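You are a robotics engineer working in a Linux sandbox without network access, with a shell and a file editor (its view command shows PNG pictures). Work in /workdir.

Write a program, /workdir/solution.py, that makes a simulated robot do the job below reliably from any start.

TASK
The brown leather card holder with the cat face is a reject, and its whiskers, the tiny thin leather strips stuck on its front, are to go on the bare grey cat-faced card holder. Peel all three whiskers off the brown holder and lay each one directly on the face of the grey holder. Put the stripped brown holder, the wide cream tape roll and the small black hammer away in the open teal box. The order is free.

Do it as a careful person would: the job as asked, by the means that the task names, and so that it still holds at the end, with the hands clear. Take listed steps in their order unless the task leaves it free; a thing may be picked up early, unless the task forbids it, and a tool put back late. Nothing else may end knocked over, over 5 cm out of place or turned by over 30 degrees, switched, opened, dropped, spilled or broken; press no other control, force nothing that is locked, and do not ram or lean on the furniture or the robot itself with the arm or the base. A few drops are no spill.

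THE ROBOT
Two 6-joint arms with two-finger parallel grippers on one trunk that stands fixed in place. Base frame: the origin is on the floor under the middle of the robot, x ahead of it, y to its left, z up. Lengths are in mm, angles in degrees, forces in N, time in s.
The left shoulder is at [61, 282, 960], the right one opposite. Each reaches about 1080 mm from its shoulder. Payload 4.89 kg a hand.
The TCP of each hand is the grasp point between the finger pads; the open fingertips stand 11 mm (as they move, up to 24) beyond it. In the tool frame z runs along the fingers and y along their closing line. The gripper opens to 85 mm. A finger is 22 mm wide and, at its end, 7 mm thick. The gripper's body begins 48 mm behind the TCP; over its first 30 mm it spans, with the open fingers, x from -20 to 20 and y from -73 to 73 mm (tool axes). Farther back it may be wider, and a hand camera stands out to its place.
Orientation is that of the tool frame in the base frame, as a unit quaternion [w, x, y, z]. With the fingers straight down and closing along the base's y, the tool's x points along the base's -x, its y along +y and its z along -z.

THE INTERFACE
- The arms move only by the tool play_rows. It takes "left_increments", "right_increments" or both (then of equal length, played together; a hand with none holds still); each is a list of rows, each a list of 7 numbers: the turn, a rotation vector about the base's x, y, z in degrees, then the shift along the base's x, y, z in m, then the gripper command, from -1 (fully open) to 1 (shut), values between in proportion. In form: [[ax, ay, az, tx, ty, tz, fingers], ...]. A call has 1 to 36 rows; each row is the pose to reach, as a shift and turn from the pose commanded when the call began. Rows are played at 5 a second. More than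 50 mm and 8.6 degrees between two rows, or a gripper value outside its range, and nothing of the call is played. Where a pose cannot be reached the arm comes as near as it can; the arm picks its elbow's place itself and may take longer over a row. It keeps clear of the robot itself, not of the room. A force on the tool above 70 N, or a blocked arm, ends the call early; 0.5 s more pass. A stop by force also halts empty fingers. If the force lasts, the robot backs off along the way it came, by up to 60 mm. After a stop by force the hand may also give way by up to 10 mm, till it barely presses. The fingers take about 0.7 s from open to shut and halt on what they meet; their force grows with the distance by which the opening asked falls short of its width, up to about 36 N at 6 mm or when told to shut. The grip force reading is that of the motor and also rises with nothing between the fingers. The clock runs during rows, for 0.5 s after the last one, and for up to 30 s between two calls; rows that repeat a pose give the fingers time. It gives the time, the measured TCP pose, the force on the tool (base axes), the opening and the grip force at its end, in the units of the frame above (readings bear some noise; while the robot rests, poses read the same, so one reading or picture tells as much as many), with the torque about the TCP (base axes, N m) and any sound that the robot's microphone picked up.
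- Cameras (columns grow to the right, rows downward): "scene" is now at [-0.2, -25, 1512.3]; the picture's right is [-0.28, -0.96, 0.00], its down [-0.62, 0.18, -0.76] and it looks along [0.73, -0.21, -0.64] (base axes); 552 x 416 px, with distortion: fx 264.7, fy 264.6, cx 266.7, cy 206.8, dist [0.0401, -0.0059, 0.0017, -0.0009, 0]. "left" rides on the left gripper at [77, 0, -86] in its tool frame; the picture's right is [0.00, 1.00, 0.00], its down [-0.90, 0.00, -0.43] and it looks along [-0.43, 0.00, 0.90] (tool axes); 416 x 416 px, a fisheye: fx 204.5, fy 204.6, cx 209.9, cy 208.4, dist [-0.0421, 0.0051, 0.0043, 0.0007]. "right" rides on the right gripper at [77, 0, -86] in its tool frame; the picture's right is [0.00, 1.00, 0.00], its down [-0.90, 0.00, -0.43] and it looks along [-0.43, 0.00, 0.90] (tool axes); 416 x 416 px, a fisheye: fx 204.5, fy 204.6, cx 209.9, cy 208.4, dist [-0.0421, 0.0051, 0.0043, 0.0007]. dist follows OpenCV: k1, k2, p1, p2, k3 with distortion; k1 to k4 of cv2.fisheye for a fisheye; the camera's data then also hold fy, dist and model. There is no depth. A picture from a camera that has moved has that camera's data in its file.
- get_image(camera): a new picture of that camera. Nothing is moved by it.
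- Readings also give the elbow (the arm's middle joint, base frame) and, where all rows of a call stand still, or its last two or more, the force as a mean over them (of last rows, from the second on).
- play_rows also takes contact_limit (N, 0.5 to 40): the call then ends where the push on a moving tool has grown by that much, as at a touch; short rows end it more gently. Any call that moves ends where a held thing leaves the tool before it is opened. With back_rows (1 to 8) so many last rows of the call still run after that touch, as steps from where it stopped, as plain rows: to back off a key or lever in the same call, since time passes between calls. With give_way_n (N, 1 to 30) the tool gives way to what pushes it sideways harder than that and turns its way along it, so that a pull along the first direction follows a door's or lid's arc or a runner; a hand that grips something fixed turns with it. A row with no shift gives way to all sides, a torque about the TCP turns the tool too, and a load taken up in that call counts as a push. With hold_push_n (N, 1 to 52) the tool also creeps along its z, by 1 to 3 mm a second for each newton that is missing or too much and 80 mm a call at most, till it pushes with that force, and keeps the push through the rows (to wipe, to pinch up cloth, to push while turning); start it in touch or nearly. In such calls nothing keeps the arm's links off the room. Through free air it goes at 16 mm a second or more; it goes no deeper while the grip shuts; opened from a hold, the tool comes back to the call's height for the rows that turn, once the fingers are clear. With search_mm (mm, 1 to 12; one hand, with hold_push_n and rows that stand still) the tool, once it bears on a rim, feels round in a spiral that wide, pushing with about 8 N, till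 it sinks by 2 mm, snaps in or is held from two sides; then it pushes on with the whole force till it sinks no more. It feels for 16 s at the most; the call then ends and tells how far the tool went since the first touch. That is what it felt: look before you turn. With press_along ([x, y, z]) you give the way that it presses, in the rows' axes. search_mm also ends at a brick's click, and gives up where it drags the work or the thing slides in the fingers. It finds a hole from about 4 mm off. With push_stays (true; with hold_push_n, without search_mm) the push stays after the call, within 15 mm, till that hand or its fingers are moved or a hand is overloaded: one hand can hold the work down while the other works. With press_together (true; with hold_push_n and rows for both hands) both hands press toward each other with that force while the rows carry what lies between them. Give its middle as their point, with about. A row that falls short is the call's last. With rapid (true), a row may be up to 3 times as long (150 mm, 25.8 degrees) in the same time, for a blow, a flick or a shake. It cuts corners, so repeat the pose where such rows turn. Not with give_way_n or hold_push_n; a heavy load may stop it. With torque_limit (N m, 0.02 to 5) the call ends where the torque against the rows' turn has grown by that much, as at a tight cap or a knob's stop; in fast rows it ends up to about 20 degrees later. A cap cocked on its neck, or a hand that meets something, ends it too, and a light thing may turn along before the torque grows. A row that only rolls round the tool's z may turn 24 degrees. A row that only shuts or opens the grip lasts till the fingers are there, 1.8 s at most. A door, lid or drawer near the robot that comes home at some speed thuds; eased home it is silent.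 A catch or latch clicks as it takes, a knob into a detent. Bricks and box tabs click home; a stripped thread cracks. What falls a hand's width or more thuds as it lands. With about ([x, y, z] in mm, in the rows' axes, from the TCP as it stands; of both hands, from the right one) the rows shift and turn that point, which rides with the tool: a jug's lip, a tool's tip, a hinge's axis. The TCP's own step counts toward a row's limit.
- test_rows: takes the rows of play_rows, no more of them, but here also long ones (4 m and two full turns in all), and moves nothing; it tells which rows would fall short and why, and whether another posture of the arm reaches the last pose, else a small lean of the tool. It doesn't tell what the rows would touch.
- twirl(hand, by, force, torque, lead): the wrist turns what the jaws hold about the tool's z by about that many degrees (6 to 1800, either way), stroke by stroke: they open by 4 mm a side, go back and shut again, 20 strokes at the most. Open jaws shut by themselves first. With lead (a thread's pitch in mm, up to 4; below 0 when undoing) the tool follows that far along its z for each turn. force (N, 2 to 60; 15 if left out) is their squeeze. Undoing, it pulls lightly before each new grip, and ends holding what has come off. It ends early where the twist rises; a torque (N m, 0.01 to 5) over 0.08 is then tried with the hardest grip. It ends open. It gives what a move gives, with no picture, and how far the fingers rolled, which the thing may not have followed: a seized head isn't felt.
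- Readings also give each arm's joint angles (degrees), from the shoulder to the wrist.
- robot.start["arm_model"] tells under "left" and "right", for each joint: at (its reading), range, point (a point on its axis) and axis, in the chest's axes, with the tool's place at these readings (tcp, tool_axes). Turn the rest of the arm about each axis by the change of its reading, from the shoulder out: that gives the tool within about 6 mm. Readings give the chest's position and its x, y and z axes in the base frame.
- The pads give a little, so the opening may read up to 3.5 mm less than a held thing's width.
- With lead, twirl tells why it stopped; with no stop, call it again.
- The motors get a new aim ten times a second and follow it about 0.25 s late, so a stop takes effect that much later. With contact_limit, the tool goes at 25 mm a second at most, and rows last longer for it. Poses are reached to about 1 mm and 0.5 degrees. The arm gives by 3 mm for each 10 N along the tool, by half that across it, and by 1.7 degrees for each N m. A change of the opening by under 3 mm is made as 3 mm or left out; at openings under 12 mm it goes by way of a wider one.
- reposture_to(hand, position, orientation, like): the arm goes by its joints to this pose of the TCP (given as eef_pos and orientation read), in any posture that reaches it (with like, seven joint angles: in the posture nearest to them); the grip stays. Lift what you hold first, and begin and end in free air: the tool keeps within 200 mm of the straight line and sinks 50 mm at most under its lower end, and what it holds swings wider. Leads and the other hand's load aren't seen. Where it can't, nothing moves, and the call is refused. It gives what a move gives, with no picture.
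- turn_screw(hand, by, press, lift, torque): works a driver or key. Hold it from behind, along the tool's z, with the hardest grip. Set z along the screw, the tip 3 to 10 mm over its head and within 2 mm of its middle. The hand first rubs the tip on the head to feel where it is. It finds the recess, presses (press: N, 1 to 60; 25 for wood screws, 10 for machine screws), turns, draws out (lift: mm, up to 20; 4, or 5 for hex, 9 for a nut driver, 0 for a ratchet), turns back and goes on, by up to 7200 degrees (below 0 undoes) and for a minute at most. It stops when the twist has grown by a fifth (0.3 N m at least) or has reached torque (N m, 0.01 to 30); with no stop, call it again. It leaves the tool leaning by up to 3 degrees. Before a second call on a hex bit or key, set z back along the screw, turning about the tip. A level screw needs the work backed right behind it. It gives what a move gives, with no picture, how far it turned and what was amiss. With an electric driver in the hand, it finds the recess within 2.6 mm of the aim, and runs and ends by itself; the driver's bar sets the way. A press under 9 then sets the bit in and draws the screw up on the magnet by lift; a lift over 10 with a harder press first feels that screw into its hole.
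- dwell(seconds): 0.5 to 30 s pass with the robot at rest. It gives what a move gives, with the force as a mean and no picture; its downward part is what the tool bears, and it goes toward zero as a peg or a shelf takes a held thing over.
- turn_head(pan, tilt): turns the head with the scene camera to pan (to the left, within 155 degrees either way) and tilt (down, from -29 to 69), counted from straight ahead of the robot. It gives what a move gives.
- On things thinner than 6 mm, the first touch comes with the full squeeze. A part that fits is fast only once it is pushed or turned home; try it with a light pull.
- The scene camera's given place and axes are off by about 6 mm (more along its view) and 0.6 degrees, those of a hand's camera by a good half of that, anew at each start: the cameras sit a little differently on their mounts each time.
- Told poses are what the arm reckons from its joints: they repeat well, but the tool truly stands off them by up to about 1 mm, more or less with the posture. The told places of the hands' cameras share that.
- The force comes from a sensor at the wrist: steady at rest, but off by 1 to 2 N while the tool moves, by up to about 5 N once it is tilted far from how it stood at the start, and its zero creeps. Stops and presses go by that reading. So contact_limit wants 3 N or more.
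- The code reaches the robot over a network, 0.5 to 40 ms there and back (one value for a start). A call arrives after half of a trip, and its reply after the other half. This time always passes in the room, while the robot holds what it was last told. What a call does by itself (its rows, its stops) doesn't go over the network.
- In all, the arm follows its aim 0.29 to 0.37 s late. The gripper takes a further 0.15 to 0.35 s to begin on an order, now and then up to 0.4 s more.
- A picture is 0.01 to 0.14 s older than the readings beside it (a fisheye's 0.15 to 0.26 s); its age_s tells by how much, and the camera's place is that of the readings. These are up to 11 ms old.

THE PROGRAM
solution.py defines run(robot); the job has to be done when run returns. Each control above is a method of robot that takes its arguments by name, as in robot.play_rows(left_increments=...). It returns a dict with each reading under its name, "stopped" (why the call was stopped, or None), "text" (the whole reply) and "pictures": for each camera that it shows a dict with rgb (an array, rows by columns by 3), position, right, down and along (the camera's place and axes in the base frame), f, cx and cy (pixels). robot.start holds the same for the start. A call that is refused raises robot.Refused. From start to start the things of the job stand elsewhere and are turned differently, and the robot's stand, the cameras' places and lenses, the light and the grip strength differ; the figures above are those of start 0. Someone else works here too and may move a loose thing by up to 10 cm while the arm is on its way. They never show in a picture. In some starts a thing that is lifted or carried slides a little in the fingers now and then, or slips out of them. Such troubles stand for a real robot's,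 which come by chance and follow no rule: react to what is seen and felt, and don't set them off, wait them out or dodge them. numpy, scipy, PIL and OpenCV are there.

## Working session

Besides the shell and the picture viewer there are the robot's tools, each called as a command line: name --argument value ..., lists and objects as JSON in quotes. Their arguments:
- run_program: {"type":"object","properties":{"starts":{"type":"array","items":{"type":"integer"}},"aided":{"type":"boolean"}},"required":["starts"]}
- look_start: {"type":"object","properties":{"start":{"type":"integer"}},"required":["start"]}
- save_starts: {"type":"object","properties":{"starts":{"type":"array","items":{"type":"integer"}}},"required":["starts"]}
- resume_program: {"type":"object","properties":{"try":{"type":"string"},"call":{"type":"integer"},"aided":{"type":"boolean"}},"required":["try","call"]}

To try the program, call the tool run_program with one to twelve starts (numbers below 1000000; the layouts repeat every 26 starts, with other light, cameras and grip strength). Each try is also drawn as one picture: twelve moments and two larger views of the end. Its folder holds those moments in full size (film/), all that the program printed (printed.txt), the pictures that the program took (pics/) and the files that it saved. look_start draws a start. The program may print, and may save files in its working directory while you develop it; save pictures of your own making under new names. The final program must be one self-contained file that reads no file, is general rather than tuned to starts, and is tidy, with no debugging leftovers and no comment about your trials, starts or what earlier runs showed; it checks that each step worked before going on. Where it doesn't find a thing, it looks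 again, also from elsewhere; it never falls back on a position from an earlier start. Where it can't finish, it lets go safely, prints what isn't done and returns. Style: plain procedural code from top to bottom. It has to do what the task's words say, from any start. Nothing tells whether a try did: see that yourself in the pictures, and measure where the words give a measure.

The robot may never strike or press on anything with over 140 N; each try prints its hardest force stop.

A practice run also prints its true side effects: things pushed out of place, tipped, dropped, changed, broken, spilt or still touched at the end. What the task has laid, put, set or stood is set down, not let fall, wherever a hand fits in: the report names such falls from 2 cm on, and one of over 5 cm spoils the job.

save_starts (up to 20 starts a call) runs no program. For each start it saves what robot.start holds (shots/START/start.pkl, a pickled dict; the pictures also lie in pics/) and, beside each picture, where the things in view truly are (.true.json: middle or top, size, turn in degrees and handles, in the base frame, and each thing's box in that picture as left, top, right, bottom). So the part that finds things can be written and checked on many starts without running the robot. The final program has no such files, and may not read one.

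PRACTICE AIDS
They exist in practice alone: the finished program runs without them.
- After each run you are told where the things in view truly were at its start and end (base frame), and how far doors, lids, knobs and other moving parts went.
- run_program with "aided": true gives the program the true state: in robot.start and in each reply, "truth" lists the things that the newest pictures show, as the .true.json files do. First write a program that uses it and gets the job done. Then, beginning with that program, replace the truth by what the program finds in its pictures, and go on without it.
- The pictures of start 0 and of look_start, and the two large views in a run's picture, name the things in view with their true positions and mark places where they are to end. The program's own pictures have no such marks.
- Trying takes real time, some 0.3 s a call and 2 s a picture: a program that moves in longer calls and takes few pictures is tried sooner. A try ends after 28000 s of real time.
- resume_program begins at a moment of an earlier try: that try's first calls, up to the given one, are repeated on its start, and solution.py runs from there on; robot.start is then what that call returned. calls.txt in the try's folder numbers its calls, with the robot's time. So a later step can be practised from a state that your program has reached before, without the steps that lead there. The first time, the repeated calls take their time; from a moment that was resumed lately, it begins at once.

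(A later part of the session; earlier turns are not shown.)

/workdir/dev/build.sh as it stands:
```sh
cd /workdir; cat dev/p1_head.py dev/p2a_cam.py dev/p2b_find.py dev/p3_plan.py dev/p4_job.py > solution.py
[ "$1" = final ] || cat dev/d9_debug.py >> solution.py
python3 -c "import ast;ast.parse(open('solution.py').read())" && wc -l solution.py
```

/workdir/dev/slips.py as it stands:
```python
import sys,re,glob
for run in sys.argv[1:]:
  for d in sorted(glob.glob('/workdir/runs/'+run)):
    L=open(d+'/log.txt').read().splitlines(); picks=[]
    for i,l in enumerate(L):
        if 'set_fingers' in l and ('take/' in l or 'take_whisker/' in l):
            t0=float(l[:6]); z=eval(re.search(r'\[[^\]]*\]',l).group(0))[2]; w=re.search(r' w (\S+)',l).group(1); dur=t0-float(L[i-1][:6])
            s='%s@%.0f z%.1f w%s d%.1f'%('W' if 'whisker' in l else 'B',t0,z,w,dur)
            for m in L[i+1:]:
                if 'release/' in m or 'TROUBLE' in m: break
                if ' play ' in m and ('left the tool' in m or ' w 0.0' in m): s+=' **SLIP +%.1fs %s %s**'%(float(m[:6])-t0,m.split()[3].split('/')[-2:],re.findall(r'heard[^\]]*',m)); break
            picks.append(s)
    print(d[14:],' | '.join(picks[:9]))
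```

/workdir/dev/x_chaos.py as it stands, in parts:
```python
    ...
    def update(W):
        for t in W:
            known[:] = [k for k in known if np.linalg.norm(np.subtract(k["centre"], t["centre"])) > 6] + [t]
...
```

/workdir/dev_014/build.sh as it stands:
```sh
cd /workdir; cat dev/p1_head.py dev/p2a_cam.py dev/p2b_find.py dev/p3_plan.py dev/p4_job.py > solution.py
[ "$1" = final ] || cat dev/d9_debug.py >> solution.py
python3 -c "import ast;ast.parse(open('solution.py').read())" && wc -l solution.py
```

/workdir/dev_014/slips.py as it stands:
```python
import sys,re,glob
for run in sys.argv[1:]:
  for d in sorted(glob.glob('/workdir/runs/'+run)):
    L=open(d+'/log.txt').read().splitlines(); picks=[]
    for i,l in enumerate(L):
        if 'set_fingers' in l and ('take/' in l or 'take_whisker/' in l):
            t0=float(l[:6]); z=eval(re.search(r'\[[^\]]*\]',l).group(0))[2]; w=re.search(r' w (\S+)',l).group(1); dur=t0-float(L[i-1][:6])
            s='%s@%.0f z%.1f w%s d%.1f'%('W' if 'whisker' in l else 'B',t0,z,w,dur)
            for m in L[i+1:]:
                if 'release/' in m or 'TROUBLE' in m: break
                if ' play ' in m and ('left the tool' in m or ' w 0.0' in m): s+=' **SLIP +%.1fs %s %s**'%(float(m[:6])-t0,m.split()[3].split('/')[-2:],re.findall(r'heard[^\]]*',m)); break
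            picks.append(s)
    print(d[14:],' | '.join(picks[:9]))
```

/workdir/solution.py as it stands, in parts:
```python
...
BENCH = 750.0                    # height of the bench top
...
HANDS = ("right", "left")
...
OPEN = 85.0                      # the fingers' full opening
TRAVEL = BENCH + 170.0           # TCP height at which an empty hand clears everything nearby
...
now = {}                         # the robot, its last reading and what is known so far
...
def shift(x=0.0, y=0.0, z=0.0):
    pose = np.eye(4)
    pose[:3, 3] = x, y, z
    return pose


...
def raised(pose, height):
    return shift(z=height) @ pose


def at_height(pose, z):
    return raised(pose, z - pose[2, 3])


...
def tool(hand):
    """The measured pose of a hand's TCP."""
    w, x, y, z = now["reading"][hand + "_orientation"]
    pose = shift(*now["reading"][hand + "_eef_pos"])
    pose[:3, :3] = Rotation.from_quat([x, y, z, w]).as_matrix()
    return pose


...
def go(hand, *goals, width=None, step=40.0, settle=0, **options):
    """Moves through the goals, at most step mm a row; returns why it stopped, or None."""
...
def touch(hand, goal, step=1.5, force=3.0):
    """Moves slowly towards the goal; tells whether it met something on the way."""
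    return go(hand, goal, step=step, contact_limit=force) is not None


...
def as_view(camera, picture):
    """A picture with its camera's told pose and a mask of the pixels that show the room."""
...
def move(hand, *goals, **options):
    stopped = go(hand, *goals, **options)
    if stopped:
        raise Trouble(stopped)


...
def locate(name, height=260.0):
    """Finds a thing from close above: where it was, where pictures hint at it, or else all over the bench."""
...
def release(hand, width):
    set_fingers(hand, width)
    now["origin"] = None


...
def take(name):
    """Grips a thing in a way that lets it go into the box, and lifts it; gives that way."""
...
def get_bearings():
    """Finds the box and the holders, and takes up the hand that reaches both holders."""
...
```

run_program --starts '[0,4,11,12,15,16]' --aided true

```text
start 0: the program ran to its end; ended at 582 s after 272 calls; force stops 0; side effects: none; picture: runs/017_start0/film.png
truly, at the start (base frame, mm): cat card holder middle [720.0, -13.0, 753.0], turned -59.0 degrees; brown cat holder middle [609.0, 114.0, 753.0], turned -45.0 degrees; double-sided tape roll middle [773.0, 143.0, 762.0], turned -45.0 degrees; small hammer middle [910.0, -201.0, 758.0], turned -134.0 degrees; folded leather liner sheet middle [684.0, 378.0, 759.0], its own corners [[446.0, 404.0, 758.0], [448.0, 400.0, 757.0], [664.0, 616.0, 757.0], [661.0, 619.0, 759.0]], 52% lying open; folded faux leather middle [697.0, 373.0, 758.0], its own corners [[565.0, 293.0, 761.0], [447.0, 399.0, 754.0], [664.0, 616.0, 755.0], [661.0, 619.0, 761.0]], 59% lying open; faux leather sheet middle [695.0, 377.0, 753.0], its own corners [[462.0, 408.0, 753.0], [722.0, 136.0, 753.0], [928.0, 352.0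, 753.0], [667.0, 613.0, 753.0]], 100% lying open; faux leather sheet middle [695.0, 376.0, 751.0], its own corners [[463.0, 409.0, 751.0], [722.0, 132.0, 751.0], [930.0, 350.0, 751.0], [667.0, 613.0, 751.0]], 100% lying open; leather offcut middle [502.0, 249.0, 751.0], turned -45.0 degrees; leather offcut middle [498.0, 238.0, 752.0], turned -45.0 degrees; leather offcut middle [483.0, 236.0, 752.0], turned -45.0 degrees; leather offcut middle [487.0, 220.0, 752.0], turned -45.0 degrees; leather offcut middle [457.0, 280.0, 751.0], turned -45.0 degrees; leather offcut middle [463.0, 223.0, 750.0], turned -45.0 degrees; leather offcut middle [445.0, 244.0, 751.0], turned -45.0 degrees; tape liner scrap middle [431.0, 245.0, 752.0], turned -45.0 degrees
truly, at the end (base frame, mm): cat card holder middle [720.0, -14.0, 753.0], turned -59.0 degrees; brown whisker middle [727.0, -41.0, 756.0], turned 121.0 degrees; brown cat holder middle [725.0, 57.0, 755.0], turned -121.0 degrees; gift box top [873.0, 25.0, 754.0], turned -45.0 degrees; double-sided tape roll middle [859.0, 25.0, 763.0], turned -74.0 degrees; small hammer middle [892.0, 24.0, 817.0], turned 0.0 degrees; folded leather liner sheet middle [684.0, 378.0, 758.0], its own corners [[446.0, 404.0, 758.0], [448.0, 400.0, 757.0], [664.0, 616.0, 757.0], [661.0, 619.0, 759.0]], 52% lying open; folded faux leather middle [697.0, 373.0, 758.0], its own corners [[565.0, 293.0, 761.0], [447.0, 399.0, 754.0], [664.0, 616.0, 755.0], [661.0, 619.0, 761.0]], 59% lying open; faux leather sheet middle [695.0, 377.0, 753.0], its own corners [[462.0, 408.0, 753.0], [722.0, 136.0, 753.0], [928.0, 352.0, 753.0], [667.0, 613.0, 753.0]], 100% lying open
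truly, parts that move: table drawer slides from 0 (shut) to 280 (open) mm: 0 at the start, 0 to 0 on the way, 0 at the end; rivet press lever turns from 0 (shut) to 55 (open) degrees: -0 at the start, -0 to -0 on the way, -0 at the end
Trying again: the box is not where it was
While setting it down: stopped in row 9 (right hand): the held thing left the tool; the commanded pose is now the measured one
Not done: putting the brown holder away (the brown holder is nowhere to be seen)
Not done: keeping the whiskers on the grey holder (the grey holder is nowhere to be seen)
end 582 s

start 4: the program ran to its end; ended at 271 s after 133 calls; force stops 0; side effects: none; picture: runs/017_start4/film.png
truly, at the start (base frame, mm): cat card holder middle [720.0, -84.0, 753.0], turned -59.0 degrees; brown cat holder middle [609.0, 43.0, 753.0], turned -45.0 degrees; double-sided tape roll middle [773.0, 72.0, 762.0], turned -45.0 degrees; small hammer middle [944.0, -326.0, 758.0], turned -111.0 degrees; leather offcut middle [498.0, 167.0, 752.0], turned -45.0 degrees; leather offcut middle [502.0, 178.0, 751.0], turned -45.0 degrees; leather offcut middle [483.0, 166.0, 752.0], turned -45.0 degrees; leather offcut middle [487.0, 150.0, 752.0], turned -45.0 degrees; leather offcut middle [463.0, 152.0, 750.0], turned -45.0 degrees; leather offcut middle [457.0, 209.0, 751.0], turned -45.0 degrees; leather offcut middle [445.0, 174.0, 751.0], turned -45.0 degrees; tape liner scrap middle [425.0, 190.0, 752.0], turned -45.0 degrees; thread wisp middle [424.0, 181.0, 750.0], turned -45.0 degrees; leather offcut middle [424.0, 200.0, 751.0], turned -45.0 degrees; leather sliver middle [449.0, 117.0, 750.0], turned -45.0 degrees; tape liner scrap middle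 [419.0, 169.0, 752.0], turned -45.0 degrees
truly, at the end (base frame, mm): cat card holder middle [721.0, -84.0, 753.0], turned -59.0 degrees; brown cat holder middle [879.0, -48.0, 757.0], turned -135.0 degrees; double-sided tape roll middle [858.0, -46.0, 768.0], turned 108.0 degrees; small hammer middle [871.0, -46.0, 784.0], turned 89.0 degrees
truly, parts that move: table drawer slides from 0 (shut) to 280 (open) mm: 0 at the start, 0 to 0 on the way, 0 at the end
end 270 s

start 11: the program ran to its end; ended at 542 s after 258 calls; force stops 0; side effects: none; picture: runs/017_start11/film.png
truly, at the start (base frame, mm): cat card holder middle [756.0, -49.0, 753.0], turned -59.0 degrees; brown cat holder middle [645.0, 79.0, 753.0], turned -45.0 degrees; double-sided tape roll middle [809.0, 108.0, 762.0], turned -45.0 degrees; small hammer middle [963.0, -214.0, 758.0], turned -68.0 degrees; leather offcut middle [534.0, 203.0, 752.0], turned -45.0 degrees; tape liner scrap middle [461.0, 225.0, 752.0], turned -45.0 degrees; leather offcut middle [518.0, 201.0, 752.0], turned -45.0 degrees; leather offcut middle [481.0, 209.0, 751.0], turned -45.0 degrees; thread wisp middle [459.0, 216.0, 750.0], turned -45.0 degrees; leather offcut middle [498.0, 188.0, 750.0], turned -45.0 degrees; folded leather liner sheet middle [720.0, 343.0, 759.0], its own corners [[481.0, 368.0, 758.0], [483.0, 365.0, 757.0], [699.0, 581.0, 757.0], [697.0, 583.0, 759.0]], 52% lying open; folded faux leather middle [732.0, 338.0, 758.0], its own corners [[600.0, 258.0, 761.0], [482.0, 364.0, 754.0], [699.0, 581.0, 755.0], [697.0, 583.0, 761.0]], 59% lying open; faux leather sheet middle [730.0, 342.0, 753.0], its own corners [[498.0, 373.0, 753.0], [757.0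, 101.0, 753.0], [964.0, 316.0, 753.0], [702.0, 578.0, 753.0]], 100% lying open; faux leather sheet middle [731.0, 341.0, 751.0], its own corners [[498.0, 374.0, 751.0], [757.0, 97.0, 751.0], [966.0, 314.0, 751.0], [702.0, 578.0, 751.0]], 100% lying open
truly, at the end (base frame, mm): cat card holder middle [755.0, -49.0, 753.0], turned -59.0 degrees; brown cat holder middle [780.0, 13.0, 754.0], turned -120.0 degrees; double-sided tape roll middle [896.0, -12.0, 763.0], turned 108.0 degrees; small hammer middle [922.0, -12.0, 816.0], turned 1.0 degrees
truly, parts that move: table drawer slides from 0 (shut) to 280 (open) mm: 0 at the start, 0 to 0 on the way, 0 at the end; rivet press lever turns from 0 (shut) to 55 (open) degrees: -0 at the start, -0 to -0 on the way, -0 at the end; rivet press ram slides from 0 (shut) to 26 (open) mm: -0 at the start, -0 to -0 on the way, -0 at the end
Trying again: stopped in row 6 (right hand): the held thing left the tool; the commanded pose is now the measured one
Trying again: stopped in row 17 (right hand): the held thing left the tool; the commanded pose is now the measured one
Not done: putting the brown holder away (the brown holder is nowhere to be seen)
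Not done: keeping the whiskers on the grey holder (the grey holder is nowhere to be seen)
end 542 s

start 12: the program ran to its end; ended at 656 s after 292 calls; force stops 0; side effects: none; picture: runs/017_start12/film.png
truly, at the start (base frame, mm): cat card holder middle [685.0, 22.0, 753.0], turned -59.0 degrees; brown cat holder middle [574.0, 150.0, 753.0], turned -45.0 degrees; double-sided tape roll middle [738.0, 178.0, 762.0], turned -45.0 degrees; small hammer middle [835.0, -199.0, 758.0], turned -75.0 degrees; folded leather liner sheet middle [649.0, 413.0, 759.0], its own corners [[411.0, 439.0, 758.0], [413.0, 436.0, 757.0], [628.0, 651.0, 757.0], [626.0, 654.0, 759.0]], 52% lying open; folded faux leather middle [662.0, 408.0, 758.0], its own corners [[529.0, 328.0, 761.0], [411.0, 434.0, 754.0], [628.0, 651.0, 755.0], [626.0, 654.0, 761.0]], 59% lying open; faux leather sheet middle [659.0, 413.0, 753.0], its own corners [[427.0, 444.0, 753.0], [687.0, 171.0, 753.0], [893.0, 387.0, 753.0], [631.0, 648.0, 753.0]], 100% lying open; faux leather sheet middle [660.0, 411.0, 751.0], its own corners [[427.0, 444.0, 751.0], [686.0, 167.0, 751.0], [895.0, 385.0, 751.0], [631.0, 648.0, 751.0]], 100% lying open; leather offcut middle [463.0, 274.0, 752.0], turned -45.0 degrees; leather offcut middle [447.0, 272.0, 752.0], turned -45.0 degrees; leather offcut middle [422.0, 315.0, 751.0], turned -45.0 degrees; leather offcut middle [451.0, 256.0, 752.0], turned -45.0 degrees; leather offcut middle [428.0, 258.0, 750.0], turned -45.0 degrees; leather offcut middle [410.0, 280.0, 751.0], turned -45.0 degrees; leather offcut middle [388.0, 307.0, 751.0], turned -45.0 degrees; tape liner scrap middle [390.0, 296.0, 752.0], turned -45.0 degrees
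truly, at the end (base frame, mm): cat card holder middle [685.0, 22.0, 753.0], turned -59.0 degrees; brown cat holder middle [771.0, 79.0, 850.0], turned -134.0 degrees; double-sided tape roll middle [732.0, 176.0, 762.0], turned -42.0 degrees; small hammer middle [836.0, 77.0, 805.0], turned 90.0 degrees; folded leather liner sheet middle [649.0, 413.0, 758.0], its own corners [[411.0, 439.0, 758.0], [413.0, 436.0, 757.0], [628.0, 651.0, 757.0], [626.0, 654.0, 759.0]], 52% lying open; folded faux leather middle [662.0, 408.0, 758.0], its own corners [[529.0, 328.0, 761.0], [411.0, 434.0, 754.0], [628.0, 651.0, 755.0], [626.0, 654.0, 761.0]], 59% lying open; faux leather sheet middle [659.0, 413.0, 753.0], its own corners [[427.0, 444.0, 753.0], [689.0, 176.0, 753.0], [893.0, 387.0, 753.0], [631.0, 648.0, 753.0]], 100% lying open; faux leather sheet middle [660.0, 411.0, 751.0], its own corners [[427.0, 444.0, 751.0], [690.0, 173.0, 751.0], [895.0, 385.0, 751.0], [631.0, 648.0, 751.0]], 100% lying open
truly, parts that move: table drawer slides from 0 (shut) to 280 (open) mm: 0 at the start, 0 to 0 on the way, 0 at the end; rivet press lever turns from 0 (shut) to 55 (open) degrees: -0 at the start, -0 to -0 on the way, -0 at the end
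Trying again: stopped in row 19 (right hand): the held thing left the tool; the commanded pose is now the measured one
Not done: putting the brown holder away (the box is nowhere to be seen)
Trying again: the tape roll stopped short of the box's floor: stopped in row 7 (right hand): the force on the tool changed by as much as was asked; the commanded pose now lies on the row's line, as far along as the tool got
Trying again: the tape roll stopped short of the box's floor: stopped in row 8 (right hand): the force on the tool changed by as much as was asked; the commanded pose now lies on the row's line, as far along as the tool got
Trying again: the tape roll stopped short of the box's floor: stopped in row 7 (right hand): the force on the tool changed by as much as was asked; the commanded pose now lies on the row's line, as far along as the tool got
Trying again: the tape roll stopped short of the box's floor: stopped in row 8 (right hand): the force on the tool changed by as much as was asked; the commanded pose now lies on the row's line, as far along as the tool got
Trying again: the tape roll stopped short of the box's floor: stopped in row 8 (right hand): the force on the tool changed by as much as was asked; the commanded pose now lies on the row's line, as far along as the tool got
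Trying again: the tape roll stopped short of the box's floor: stopped in row 7 (right hand): the force on the tool changed by as much as was asked; the commanded pose now lies on the row's line, as far along as the tool got
Trying again: the tape roll stopped short of the box's floor: stopped in row 8 (right hand): the force on the tool changed by as much as was asked; the commanded pose now lies on the row's line, as far along as the tool got
Not done: putting the tape roll away (the tape roll is not in the box)
end 656 s

start 15: the program ran to its end; ended at 278 s after 136 calls; force stops 0; side effects: none; picture: runs/017_start15/film.png
truly, at the start (base frame, mm): cat card holder middle [720.0, -84.0, 753.0], turned -59.0 degrees; brown cat holder middle [609.0, 43.0, 753.0], turned -45.0 degrees; double-sided tape roll middle [773.0, 72.0, 762.0], turned -45.0 degrees; small hammer middle [891.0, -304.0, 758.0], turned -86.0 degrees; leather offcut middle [498.0, 167.0, 752.0], turned -45.0 degrees; leather offcut middle [483.0, 166.0, 752.0], turned -45.0 degrees; leather offcut middle [487.0, 150.0, 752.0], turned -45.0 degrees; leather offcut middle [463.0, 152.0, 750.0], turned -45.0 degrees; leather offcut middle [445.0, 174.0, 751.0], turned -45.0 degrees; leather offcut middle [457.0, 209.0, 751.0], turned -45.0 degrees; thread wisp middle [424.0, 181.0, 750.0], turned -45.0 degrees; tape liner scrap middle [425.0, 190.0, 752.0], turned -45.0 degrees; folded leather liner sheet middle [684.0, 307.0, 759.0], its own corners [[446.0, 333.0, 758.0], [448.0, 330.0, 757.0], [664.0, 545.0, 757.0], [661.0, 548.0, 759.0]], 52% lying open; folded faux leather middle [697.0, 302.0, 758.0], its own corners [[565.0, 222.0, 761.0], [447.0, 328.0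, 754.0], [664.0, 545.0, 755.0], [661.0, 548.0, 761.0]], 59% lying open
truly, at the end (base frame, mm): cat card holder middle [720.0, -84.0, 753.0], turned -59.0 degrees; brown cat holder middle [878.0, -46.0, 757.0], turned -136.0 degrees; double-sided tape roll middle [860.0, -43.0, 769.0], turned 104.0 degrees; small hammer middle [874.0, -37.0, 812.0], turned 90.0 degrees
truly, parts that move: table drawer slides from 0 (shut) to 280 (open) mm: 0 at the start, 0 to 0 on the way, 0 at the end
end 278 s

start 16: the program ran to its end; ended at 682 s after 317 calls; force stops 0; side effects: none; picture: runs/017_start16/film.png
truly, at the start (base frame, mm): cat card holder middle [650.0, 57.0, 753.0], turned -59.0 degrees; brown cat holder middle [538.0, 185.0, 753.0], turned -45.0 degrees; double-sided tape roll middle [703.0, 214.0, 762.0], turned -45.0 degrees; small hammer middle [824.0, -154.0, 758.0], turned -91.0 degrees; folded leather liner sheet middle [614.0, 449.0, 759.0], its own corners [[375.0, 475.0, 758.0], [377.0, 471.0, 757.0], [593.0, 687.0, 757.0], [591.0, 689.0, 759.0]], 52% lying open; folded faux leather middle [626.0, 444.0, 758.0], its own corners [[494.0, 364.0, 761.0], [376.0, 470.0, 754.0], [593.0, 687.0, 755.0], [590.0, 689.0, 761.0]], 59% lying open; faux leather sheet middle [624.0, 448.0, 753.0], its own corners [[391.0, 479.0, 753.0], [651.0, 207.0, 753.0], [858.0, 422.0, 753.0], [596.0, 684.0, 753.0]], 100% lying open; faux leather sheet middle [625.0, 447.0, 751.0], its own corners [[392.0, 480.0, 751.0], [651.0, 203.0, 751.0], [859.0, 420.0, 751.0], [596.0, 684.0, 751.0]], 100% lying open; leather offcut middle [428.0, 309.0, 752.0], turned -45.0 degrees; leather offcut middle [412.0, 307.0, 752.0], turned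 -45.0 degrees; leather offcut middle [416.0, 291.0, 752.0], turned -45.0 degrees; leather offcut middle [386.0, 351.0, 751.0], turned -45.0 degrees; leather offcut middle [392.0, 294.0, 750.0], turned -45.0 degrees; leather offcut middle [375.0, 315.0, 751.0], turned -45.0 degrees; leather offcut middle [353.0, 342.0, 751.0], turned -45.0 degrees; tape liner scrap middle [355.0, 331.0, 752.0], turned -45.0 degrees
truly, at the end (base frame, mm): cat card holder middle [643.0, 75.0, 753.0], turned -49.0 degrees; brown cat holder middle [807.0, 94.0, 757.0], turned -136.0 degrees; double-sided tape roll middle [781.0, 98.0, 768.0], turned 109.0 degrees; small hammer middle [802.0, 97.0, 804.0], turned 92.0 degrees; folded leather liner sheet middle [614.0, 449.0, 758.0], its own corners [[375.0, 475.0, 758.0], [377.0, 471.0, 757.0], [593.0, 687.0, 757.0], [591.0, 689.0, 759.0]], 52% lying open; folded faux leather middle [626.0, 444.0, 758.0], its own corners [[494.0, 364.0, 761.0], [376.0, 470.0, 754.0], [593.0, 687.0, 755.0], [590.0, 689.0, 761.0]], 59% lying open; faux leather sheet middle [624.0, 448.0, 753.0], its own corners [[391.0, 479.0, 753.0], [651.0, 207.0, 753.0], [858.0, 422.0, 753.0], [596.0, 684.0, 753.0]], 100% lying open; faux leather sheet middle [625.0, 447.0, 751.0], its own corners [[392.0, 480.0, 751.0], [651.0, 203.0, 751.0], [859.0, 420.0, 751.0], [596.0, 684.0, 751.0]], 100% lying open; leather offcut middle [386.0, 351.0, 751.0], turned -45.0 degrees
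truly, parts that move: table drawer slides from 0 (shut) to 280 (open) mm: 0 at the start, 0 to 0 on the way, 0 at the end
Trying again: stopped in row 13 (right hand): the held thing left the tool; the commanded pose is now the measured one
Trying again: the whisker is not between the fingers
Trying again: the whisker is not between the fingers
Trying again: the whisker is not between the fingers
Trying again: the whisker is not between the fingers
Trying again: a whisker is nowhere to be seen
Trying again: a whisker is nowhere to be seen
Not done: moving the whiskers (not all three whiskers lie on the grey holder)
end 682 s
```

```bash
cd /workdir && cat dev/show.py | head -20; for s in 0 11 12 16; do echo == $s; grep -n "TROUBLE\|left the tool" runs/017_start$s/log.txt | cut -c1-230 | head -6; done
```

```text
import sys,re
f=sys.argv[1]; a=float(sys.argv[2]) if len(sys.argv)>2 else 0; b=float(sys.argv[3]) if len(sys.argv)>3 else 1e9
keep=sys.argv[4] if len(sys.argv)>4 else ''
for l in open(f'/workdir/runs/{f}/log.txt'):
    try: t=float(l[:6])
    except: print(l.rstrip()); continue
    if not a<=t<=b: continue
    l=l.rstrip()
    if 'LOOK' in l:
        h,tr=l.split(' [',1)
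        tr=eval('['+tr); l=h.replace('-look_at','').replace('move_whiskers-','')+' '+' '.join('%s(%d %d %d y%d%s)'%(n[:2]+n[6:7],*c,y or 0,' t%d'%tl if tl else '') for n,c,y,tl in tr if re.search(keep,n) and keep)
    elif ' play ' in l:
        if 'travel' in l and 'stopped' not in l and 'T' not in keep: continue
        l=re.sub(r'play (r|l)\w+ \S*?(\w+/\w+) ',r'\1 \2 ',l).replace("{'contact_limit': 3.0}",'CL').replace(', ',' ').replace('stopped in row','STOP').replace('(right hand): ','').replace('(left hand): ','')
    print(l[:230])
== 0
135: 167.3 TROUBLE the box is not where it was
136: 170.0 play right put_away/recover/recover/travel 20  [692.3, 90.1, 950.2] goal [575.2, 135.5, 817.2] tilt 32 F [-0.1, 0.3, -0.6] T [-0.01, -0.04, 0.01] w 5.6 stopped in row 9 (right hand): the held thing left the tool; 
== 11
131: 158.9 play right put_away/take 6  [613.2, 98.6, 797.0] goal [613.3, 98.5, 796.8] tilt 24 F [0.1, 0.7, -0.2] T [-0.09, -0.01, -0.04] w 31.2 stopped in row 6 (right hand): the held thing left the tool; 
132: 158.9 TROUBLE stopped in row 6 (right hand): the held thing left the tool; the commanded pose is now the measured one
147: 182.8 play right put_away/lower_into_box/look_past/travel 22  [828.1, 23.0, 944.9] goal [911.6, -6.2, 944.7] tilt 18 F [0.6, 0.9, 0.0] T [-0.14, 0.08, -0.04] w 38.8 stopped in row 17 (right hand): the held thing left the tool
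148: 182.8 TROUBLE stopped in row 17 (right hand): the held thing left the tool; the commanded pose is now the measured one
== 12
131: 162.1 play right put_away/lower_into_box/look_past/travel 22  [811.0, 76.9, 946.8] goal [842.5, 65.6, 946.6] tilt 10 F [-0.6, 0.2, -0.4] T [-0.02, -0.1, -0.01] w 10.9 stopped in row 19 (right hand): the held thing left the to
132: 162.1 TROUBLE stopped in row 19 (right hand): the held thing left the tool; the commanded pose is now the measured one
230: 280.8 TROUBLE the tape roll stopped short of the box's floor: stopped in row 7 (right hand): the force on the tool changed by as much as was asked; the commanded pose now lies on the row's line, as far along as the tool got
254: 326.1 TROUBLE the tape roll stopped short of the box's floor: stopped in row 8 (right hand): the force on the tool changed by as much as was asked; the commanded pose now lies on the row's line, as far along as the tool got
278: 373.7 TROUBLE the tape roll stopped short of the box's floor: stopped in row 7 (right hand): the force on the tool changed by as much as was asked; the commanded pose now lies on the row's line, as far along as the tool got
302: 421.5 TROUBLE the tape roll stopped short of the box's floor: stopped in row 8 (right hand): the force on the tool changed by as much as was asked; the commanded pose now lies on the row's line, as far along as the tool got
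== 16
66:  73.5 play right move_whiskers/lay_whisker/look_past/travel 14  [668.9, 90.0, 813.8] goal [668.6, 90.2, 813.7] tilt 0 F [0.0, -0.6, -0.2] T [0.09, 0.0, 0.0] w 15.6 stopped in row 13 (right hand): the held thing left the tool 
67:  73.5 TROUBLE stopped in row 13 (right hand): the held thing left the tool; the commanded pose is now the measured one
154: 200.5 TROUBLE the whisker is not between the fingers
197: 262.3 TROUBLE the whisker is not between the fingers
231: 312.8 TROUBLE the whisker is not between the fingers
274: 374.9 TROUBLE the whisker is not between the fingers
```

View /workdir/runs/017_start0/film.png

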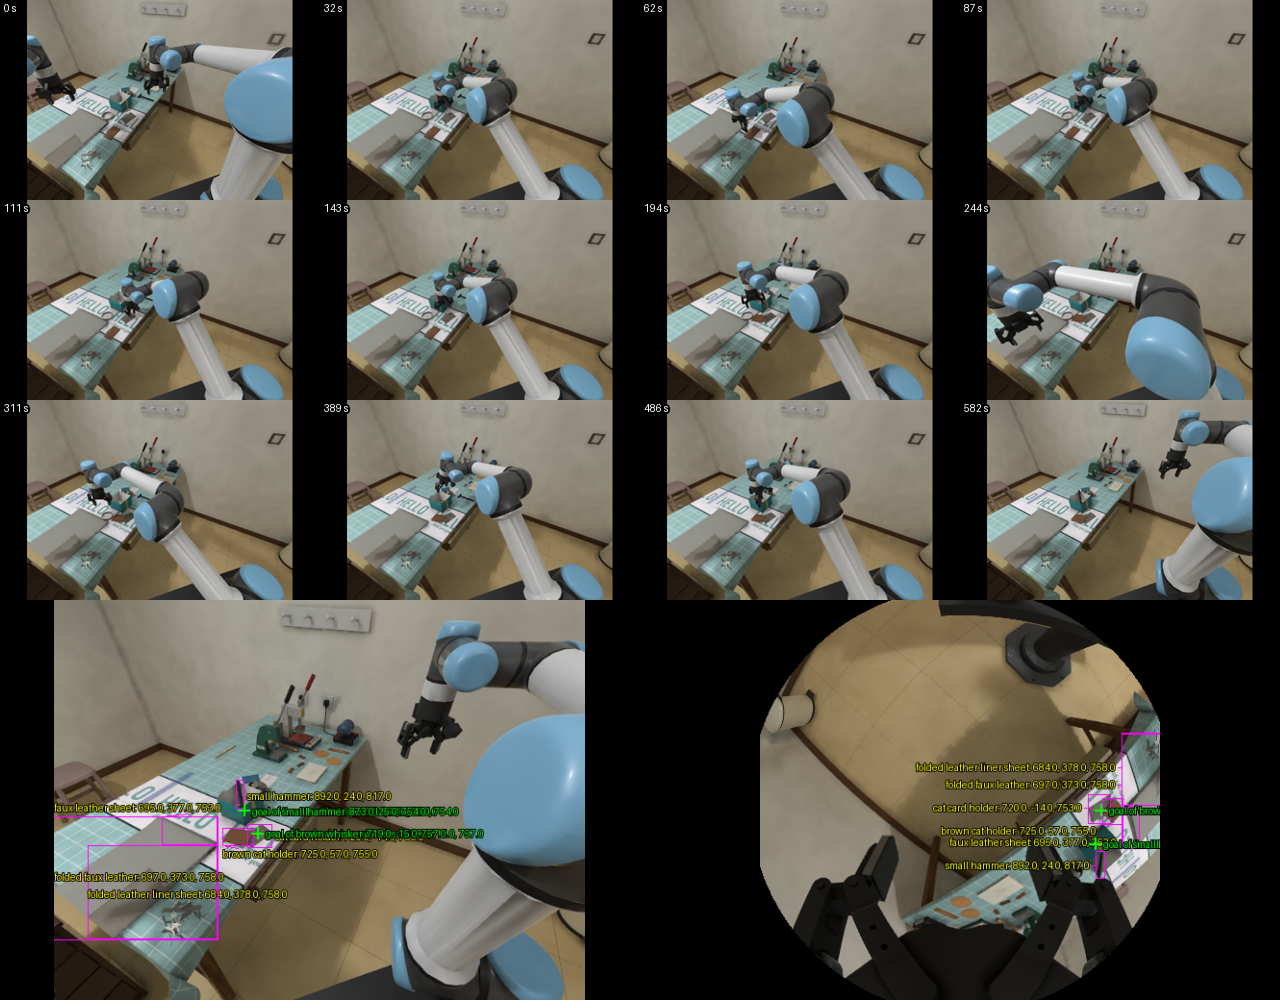

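```bash
cd /workdir && python3 dev/show.py 017_start0 148 182 'brown c|gift|T' | cut -c1-200; echo; python3 dev/show.py 017_start11 153 190 'brown c|T' | cut -c1-200;  echo; python3 dev/show.py 017_start12 150 170 'brown c|T' | cut -c1-200
```

```text
 152.4 r take/travel 20  [574.6 135.6 831.7] goal [575.0 135.7 832.2] tilt 32 F [-0.4 0.2 -0.8] T [-0.04 -0.06 0.02] w 70.4
 152.4 LOOK 22_put_away-take brc(610 113 753 y-45)
 152.4   still brown holder (609.4 113.1 750.0 y-45) (609.5 112.9 750.0 y-45) 0.93 True
 153.8 r put_away/take 3  [574.5 135.4 780.2] goal [575.2 135.5 780.2] tilt 32 F [-0.6 -0.1 -0.4] T [0.01 -0.07 0.05] w 70.4
 156.1 r take/touch 9 CL [575.0 135.7 770.0] goal [575.2 135.5 764.2] tilt 32 F [-0.4 0.0 -0.1] T [-0.01 -0.11 0.05] w 70.4 STOP 9 the force on the tool changed
 157.0 r put_away/take 1  [574.8 135.7 771.8] goal [575.0 135.7 772.1] tilt 32 F [-0.9 -0.2 -0.6] T [0.0 -0.11 0.08] w 70.4
 159.3 r take/set_fingers 6  [574.7 135.5 772.8] goal [575.0 135.7 772.1] tilt 32 F [-0.8 -0.6 1.9] T [-0.01 -0.13 0.05] w 58.8
 161.3 r put_away/take 6  [574.4 135.3 796.5] goal [575.0 135.7 797.1] tilt 32 F [-0.9 -0.3 -0.9] T [0.02 -0.14 0.07] w 58.8
 164.4 r look_past/travel 12  [673.4 97.0 949.8] goal [673.4 97.6 950.1] tilt 22 F [-0.8 0.1 -0.3] T [-0.02 -0.11 0.04] w 58.8
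 167.3 r look_past/travel 11  [867.6 21.7 949.6] goal [868.1 22.2 950.1] tilt 14 F [-0.3 0.3 0.6] T [-0.03 -0.04 0.03] w 58.8
 167.3 LOOK 23_put_away-lower_into_box-look_past brc(864 6 907 y-134 t46) gio(873 25 798 y-45)
 167.3   spot box (873.3 24.4 750.0 y45) 0.00
 167.3 TROUBLE the box is not where it was
 170.0 r recover/travel 20  [692.3 90.1 950.2] goal [575.2 135.5 817.2] tilt 32 F [-0.1 0.3 -0.6] T [-0.01 -0.04 0.01] w 5.6 STOP 9 the held thing left the tool;
 172.3 r release/set_fingers 6  [692.4 90.0 950.2] goal [692.3 90.1 950.2] tilt 20 F [0.1 -0.1 -0.4] T [0.03 0.0 0.02] w 16.3
 173.3 r recover/recover 1  [692.4 90.0 950.2] goal [692.3 90.1 950.2] tilt 20 F [-0.1 0.3 -0.4] T [-0.02 -0.05 0.02] w 16.3
 175.0 r look_at/travel 5  [601.8 143.1 923.8] goal [601.5 143.0 924.0] tilt 0 F [0.3 -0.2 0.4] T [0.02 0.04 0.03] w 85.2
 175.0 LOOK 24_put_away-follow brc(725 57 755 y-121 t175)
 175.0   spot brown holder (725.3 56.5 750.0 y60) 0.70
 175.0   spot brown holder (725.5 56.5 750.0 y60) 0.70
 178.1 r look_at/travel 6  [726.1 87.3 923.8] goal [725.5 87.7 924.0] tilt 0 F [-0.5 -0.1 0.1] T [0.01 -0.07 0.01] w 85.2
 178.1 LOOK 25_put_away-follow brc(725 57 755 y-121 t175) gio(873 25 798 y-45)
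 178.1   spot brown holder (724.2 57.4 750.0 y59) 0.69
 178.1   spot brown holder (724.0 57.3 750.0 y59) 0.69

 153.9 r take/touch 9 CL [613.3 98.5 769.7] goal [613.5 98.4 764.1] tilt 24 F [0.0 0.1 1.8] T [0.01 0.04 -0.03] w 69.9 STOP 8 the force on the tool changed
 154.7 r put_away/take 1  [613.1 98.5 771.9] goal [613.3 98.5 771.8] tilt 24 F [0.5 0.6 0.2] T [-0.06 0.05 -0.05] w 69.9
 157.0 r take/set_fingers 6  [613.3 98.5 772.8] goal [613.3 98.5 771.8] tilt 24 F [0.6 0.4 3.1] T [-0.04 0.09 -0.05] w 58.9
 158.9 r put_away/take 6  [613.2 98.6 797.0] goal [613.3 98.5 796.8] tilt 24 F [0.1 0.7 -0.2] T [-0.09 -0.01 -0.04] w 31.2 STOP 6 the held thing left the tool;
 158.9 TROUBLE stopped in row 6 (right hand): the held thing left the tool; the commanded pose is now the measured one
 161.0 r recover/touch 9 CL [613.2 98.4 780.2] goal [613.5 98.4 770.1] tilt 24 F [0.2 0.7 1.3] T [-0.04 0.03 -0.03] w 0.0 STOP 8 the force on the tool changed
 163.2 r release/set_fingers 6  [613.1 98.4 780.5] goal [613.2 98.4 780.2] tilt 24 F [-0.1 0.5 1.4] T [-0.04 0.02 -0.01] w 10.6
 165.1 r recover/recover 6  [613.3 98.1 920.3] goal [613.2 98.4 920.0] tilt 24 F [0.2 0.4 0.6] T [-0.03 0.05 -0.06] w 10.6
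 167.0 r look_at/travel 6  [624.4 99.4 924.3] goal [623.8 99.8 924.0] tilt 0 F [0.2 -0.4 0.2] T [0.04 0.03 0.0] w 85.1
 167.0 LOOK 23_put_away-follow brc(645 76 753 y-45)
 167.0   spot brown holder (644.9 76.3 750.0 y-44) 0.95
 170.3 r take/travel 9  [613.2 96.4 832.5] goal [612.6 96.8 832.1] tilt 24 F [0.4 0.8 0.6] T [-0.07 0.07 -0.07] w 70.3
 170.3 LOOK 24_put_away-take brc(645 76 753 y-45)
 170.3   still brown holder (644.9 76.3 750.0 y-44) (644.6 76.3 750.0 y-44) 0.94 True
 171.7 r put_away/take 3  [612.1 96.4 780.3] goal [612.2 96.8 780.1] tilt 24 F [0.5 0.6 0.6] T [-0.06 0.08 -0.05] w 70.3
 173.9 r take/touch 9 CL [612.3 96.2 770.0] goal [612.2 96.8 764.1] tilt 24 F [0.2 0.6 1.0] T [-0.04 0.02 -0.04] w 70.3 STOP 9 the force on the tool changed
 174.7 r put_away/take 1  [612.3 96.3 771.9] goal [612.3 96.2 772.1] tilt 24 F [0.3 0.8 0.4] T [-0.07 0.05 -0.05] w 70.3
 177.2 r take/set_fingers 6  [612.2 96.9 772.9] goal [612.3 96.2 772.1] tilt 24 F [0.5 0.5 3.1] T [-0.06 0.08 -0.05] w 58.9
 179.0 r put_away/take 6  [612.7 96.7 797.1] goal [612.3 96.2 797.1] tilt 24 F [0.4 0.5 0.2] T [-0.06 0.07 -0.05] w 58.9
 182.8 r look_past/travel 22  [828.1 23.0 944.9] goal [911.6 -6.2 944.7] tilt 18 F [0.6 0.9 0.0] T [-0.14 0.08 -0.04] w 38.8 STOP 17 the held thing left the tool
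 182.8 TROUBLE stopped in row 17 (right hand): the held thing left the tool; the commanded pose is now the measured one
 186.8 r recover/travel 17  [612.9 96.6 815.9] goal [612.2 96.8 817.1] tilt 24 F [0.3 0.7 0.8] T [-0.06 0.07 -0.03] w 0.0

 150.5 r put_away/take 3  [540.3 171.7 780.0] goal [540.8 171.8 780.2] tilt 32 F [-1.3 -0.4 1.0] T [0.11 -0.13 0.11] w 70.6
 152.7 r take/touch 9 CL [540.2 171.8 770.0] goal [540.8 171.8 764.2] tilt 32 F [-1.3 -0.9 2.2] T [0.16 -0.14 0.1] w 70.6 STOP 9 the force on the tool changed
 153.6 r put_away/take 1  [540.3 171.9 772.4] goal [540.2 171.8 772.1] tilt 32 F [-0.9 -0.7 0.5] T [0.11 -0.1 0.08] w 70.6
 155.8 r take/set_fingers 6  [540.1 171.6 773.2] goal [540.2 171.8 772.1] tilt 32 F [-0.9 0.1 3.1] T [0.12 -0.12 0.08] w 58.9
 157.6 r put_away/take 6  [540.9 171.8 797.0] goal [540.2 171.8 797.1] tilt 32 F [-1.2 0.1 0.1] T [0.01 -0.16 0.05] w 58.9
 162.1 r look_past/travel 22  [811.0 76.9 946.8] goal [842.5 65.6 946.6] tilt 10 F [-0.6 0.2 -0.4] T [-0.02 -0.1 -0.01] w 10.9 STOP 19 the held thing left the tool
 162.1 TROUBLE stopped in row 19 (right hand): the held thing left the tool; the commanded pose is now the measured one
 166.8 r recover/travel 20  [540.9 172.0 817.7] goal [540.8 171.8 817.2] tilt 32 F [-1.2 -0.4 1.0] T [0.1 -0.12 0.11] w 0.0
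```

```bash
cd /workdir && cat > dev/x_slide.py <<'EOF'

_N = {"brown holder": "brown cat holder", "tape roll": "double-sided tape roll", "hammer": "small hammer"}
def true_of(name):
    r = now["robot"].get_image(camera=now["hand"])
    return next((t for t in r["truth"] if t["name"] == _N[name]), None)
def run(robot):
    now.clear()
    now.update(robot=robot, reading=robot.start, bench=shift(z=BENCH), mount={}, surveys={}, failed=[], stowed=[])
    now.update(aim={hand: tool(hand) for hand in HANDS}, width=dict.fromkeys(HANDS, OPEN))
    now.update(origin=None, searches=0, stripped=False)
    now["views"] = [as_view(camera, picture) for camera, picture in robot.start["pictures"].items()]
    get_bearings(); hand = now["hand"]
    for name in ("tape roll", "hammer", "brown holder", "tape roll", "hammer", "brown holder"):
        out = name[:6]
        try:
            locate(name); ways, grasp, key = take(name); t0 = now["reading"]["time_s"]
            base = now["aim"][hand]; last = None
            for k in range(8):
                t = true_of(name)
                if t:
                    p = np.array(t["centre"]) - tool(hand)[:3, 3]
                    if last is None or np.abs(p - last).max() > 1.6: out += " %.0fs:(%.0f %.0f %.0f t%s y%.0f)" % (now["reading"]["time_s"] - t0, *p, t.get("tilt"), t["yaw"]); last = p
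                move(hand, shift(-10 * (k % 2 == 0), 10 * (k % 2 == 0), 70 * (k % 2 == 0)) @ base, step=12.0)
            touch(hand, raised(now["origin"], -2.0), step=3.0); release(hand, ways["free"]); go(hand, raised(base, 60))
        except Trouble as trouble:
            out += " LOST %.0fs z%.0f %s" % (now["reading"]["time_s"] - t0, tool(hand)[2, 3], str(trouble)[-75:-40]); release(hand, 60); go(hand, at_height(now["aim"][hand], TRAVEL))
        print(out)
EOF
sh dev/build.sh && cat dev/x_slide.py >> solution.py; python3 dev/slips.py 2>&1 | tail -20
```

```text
1311 solution.py
```

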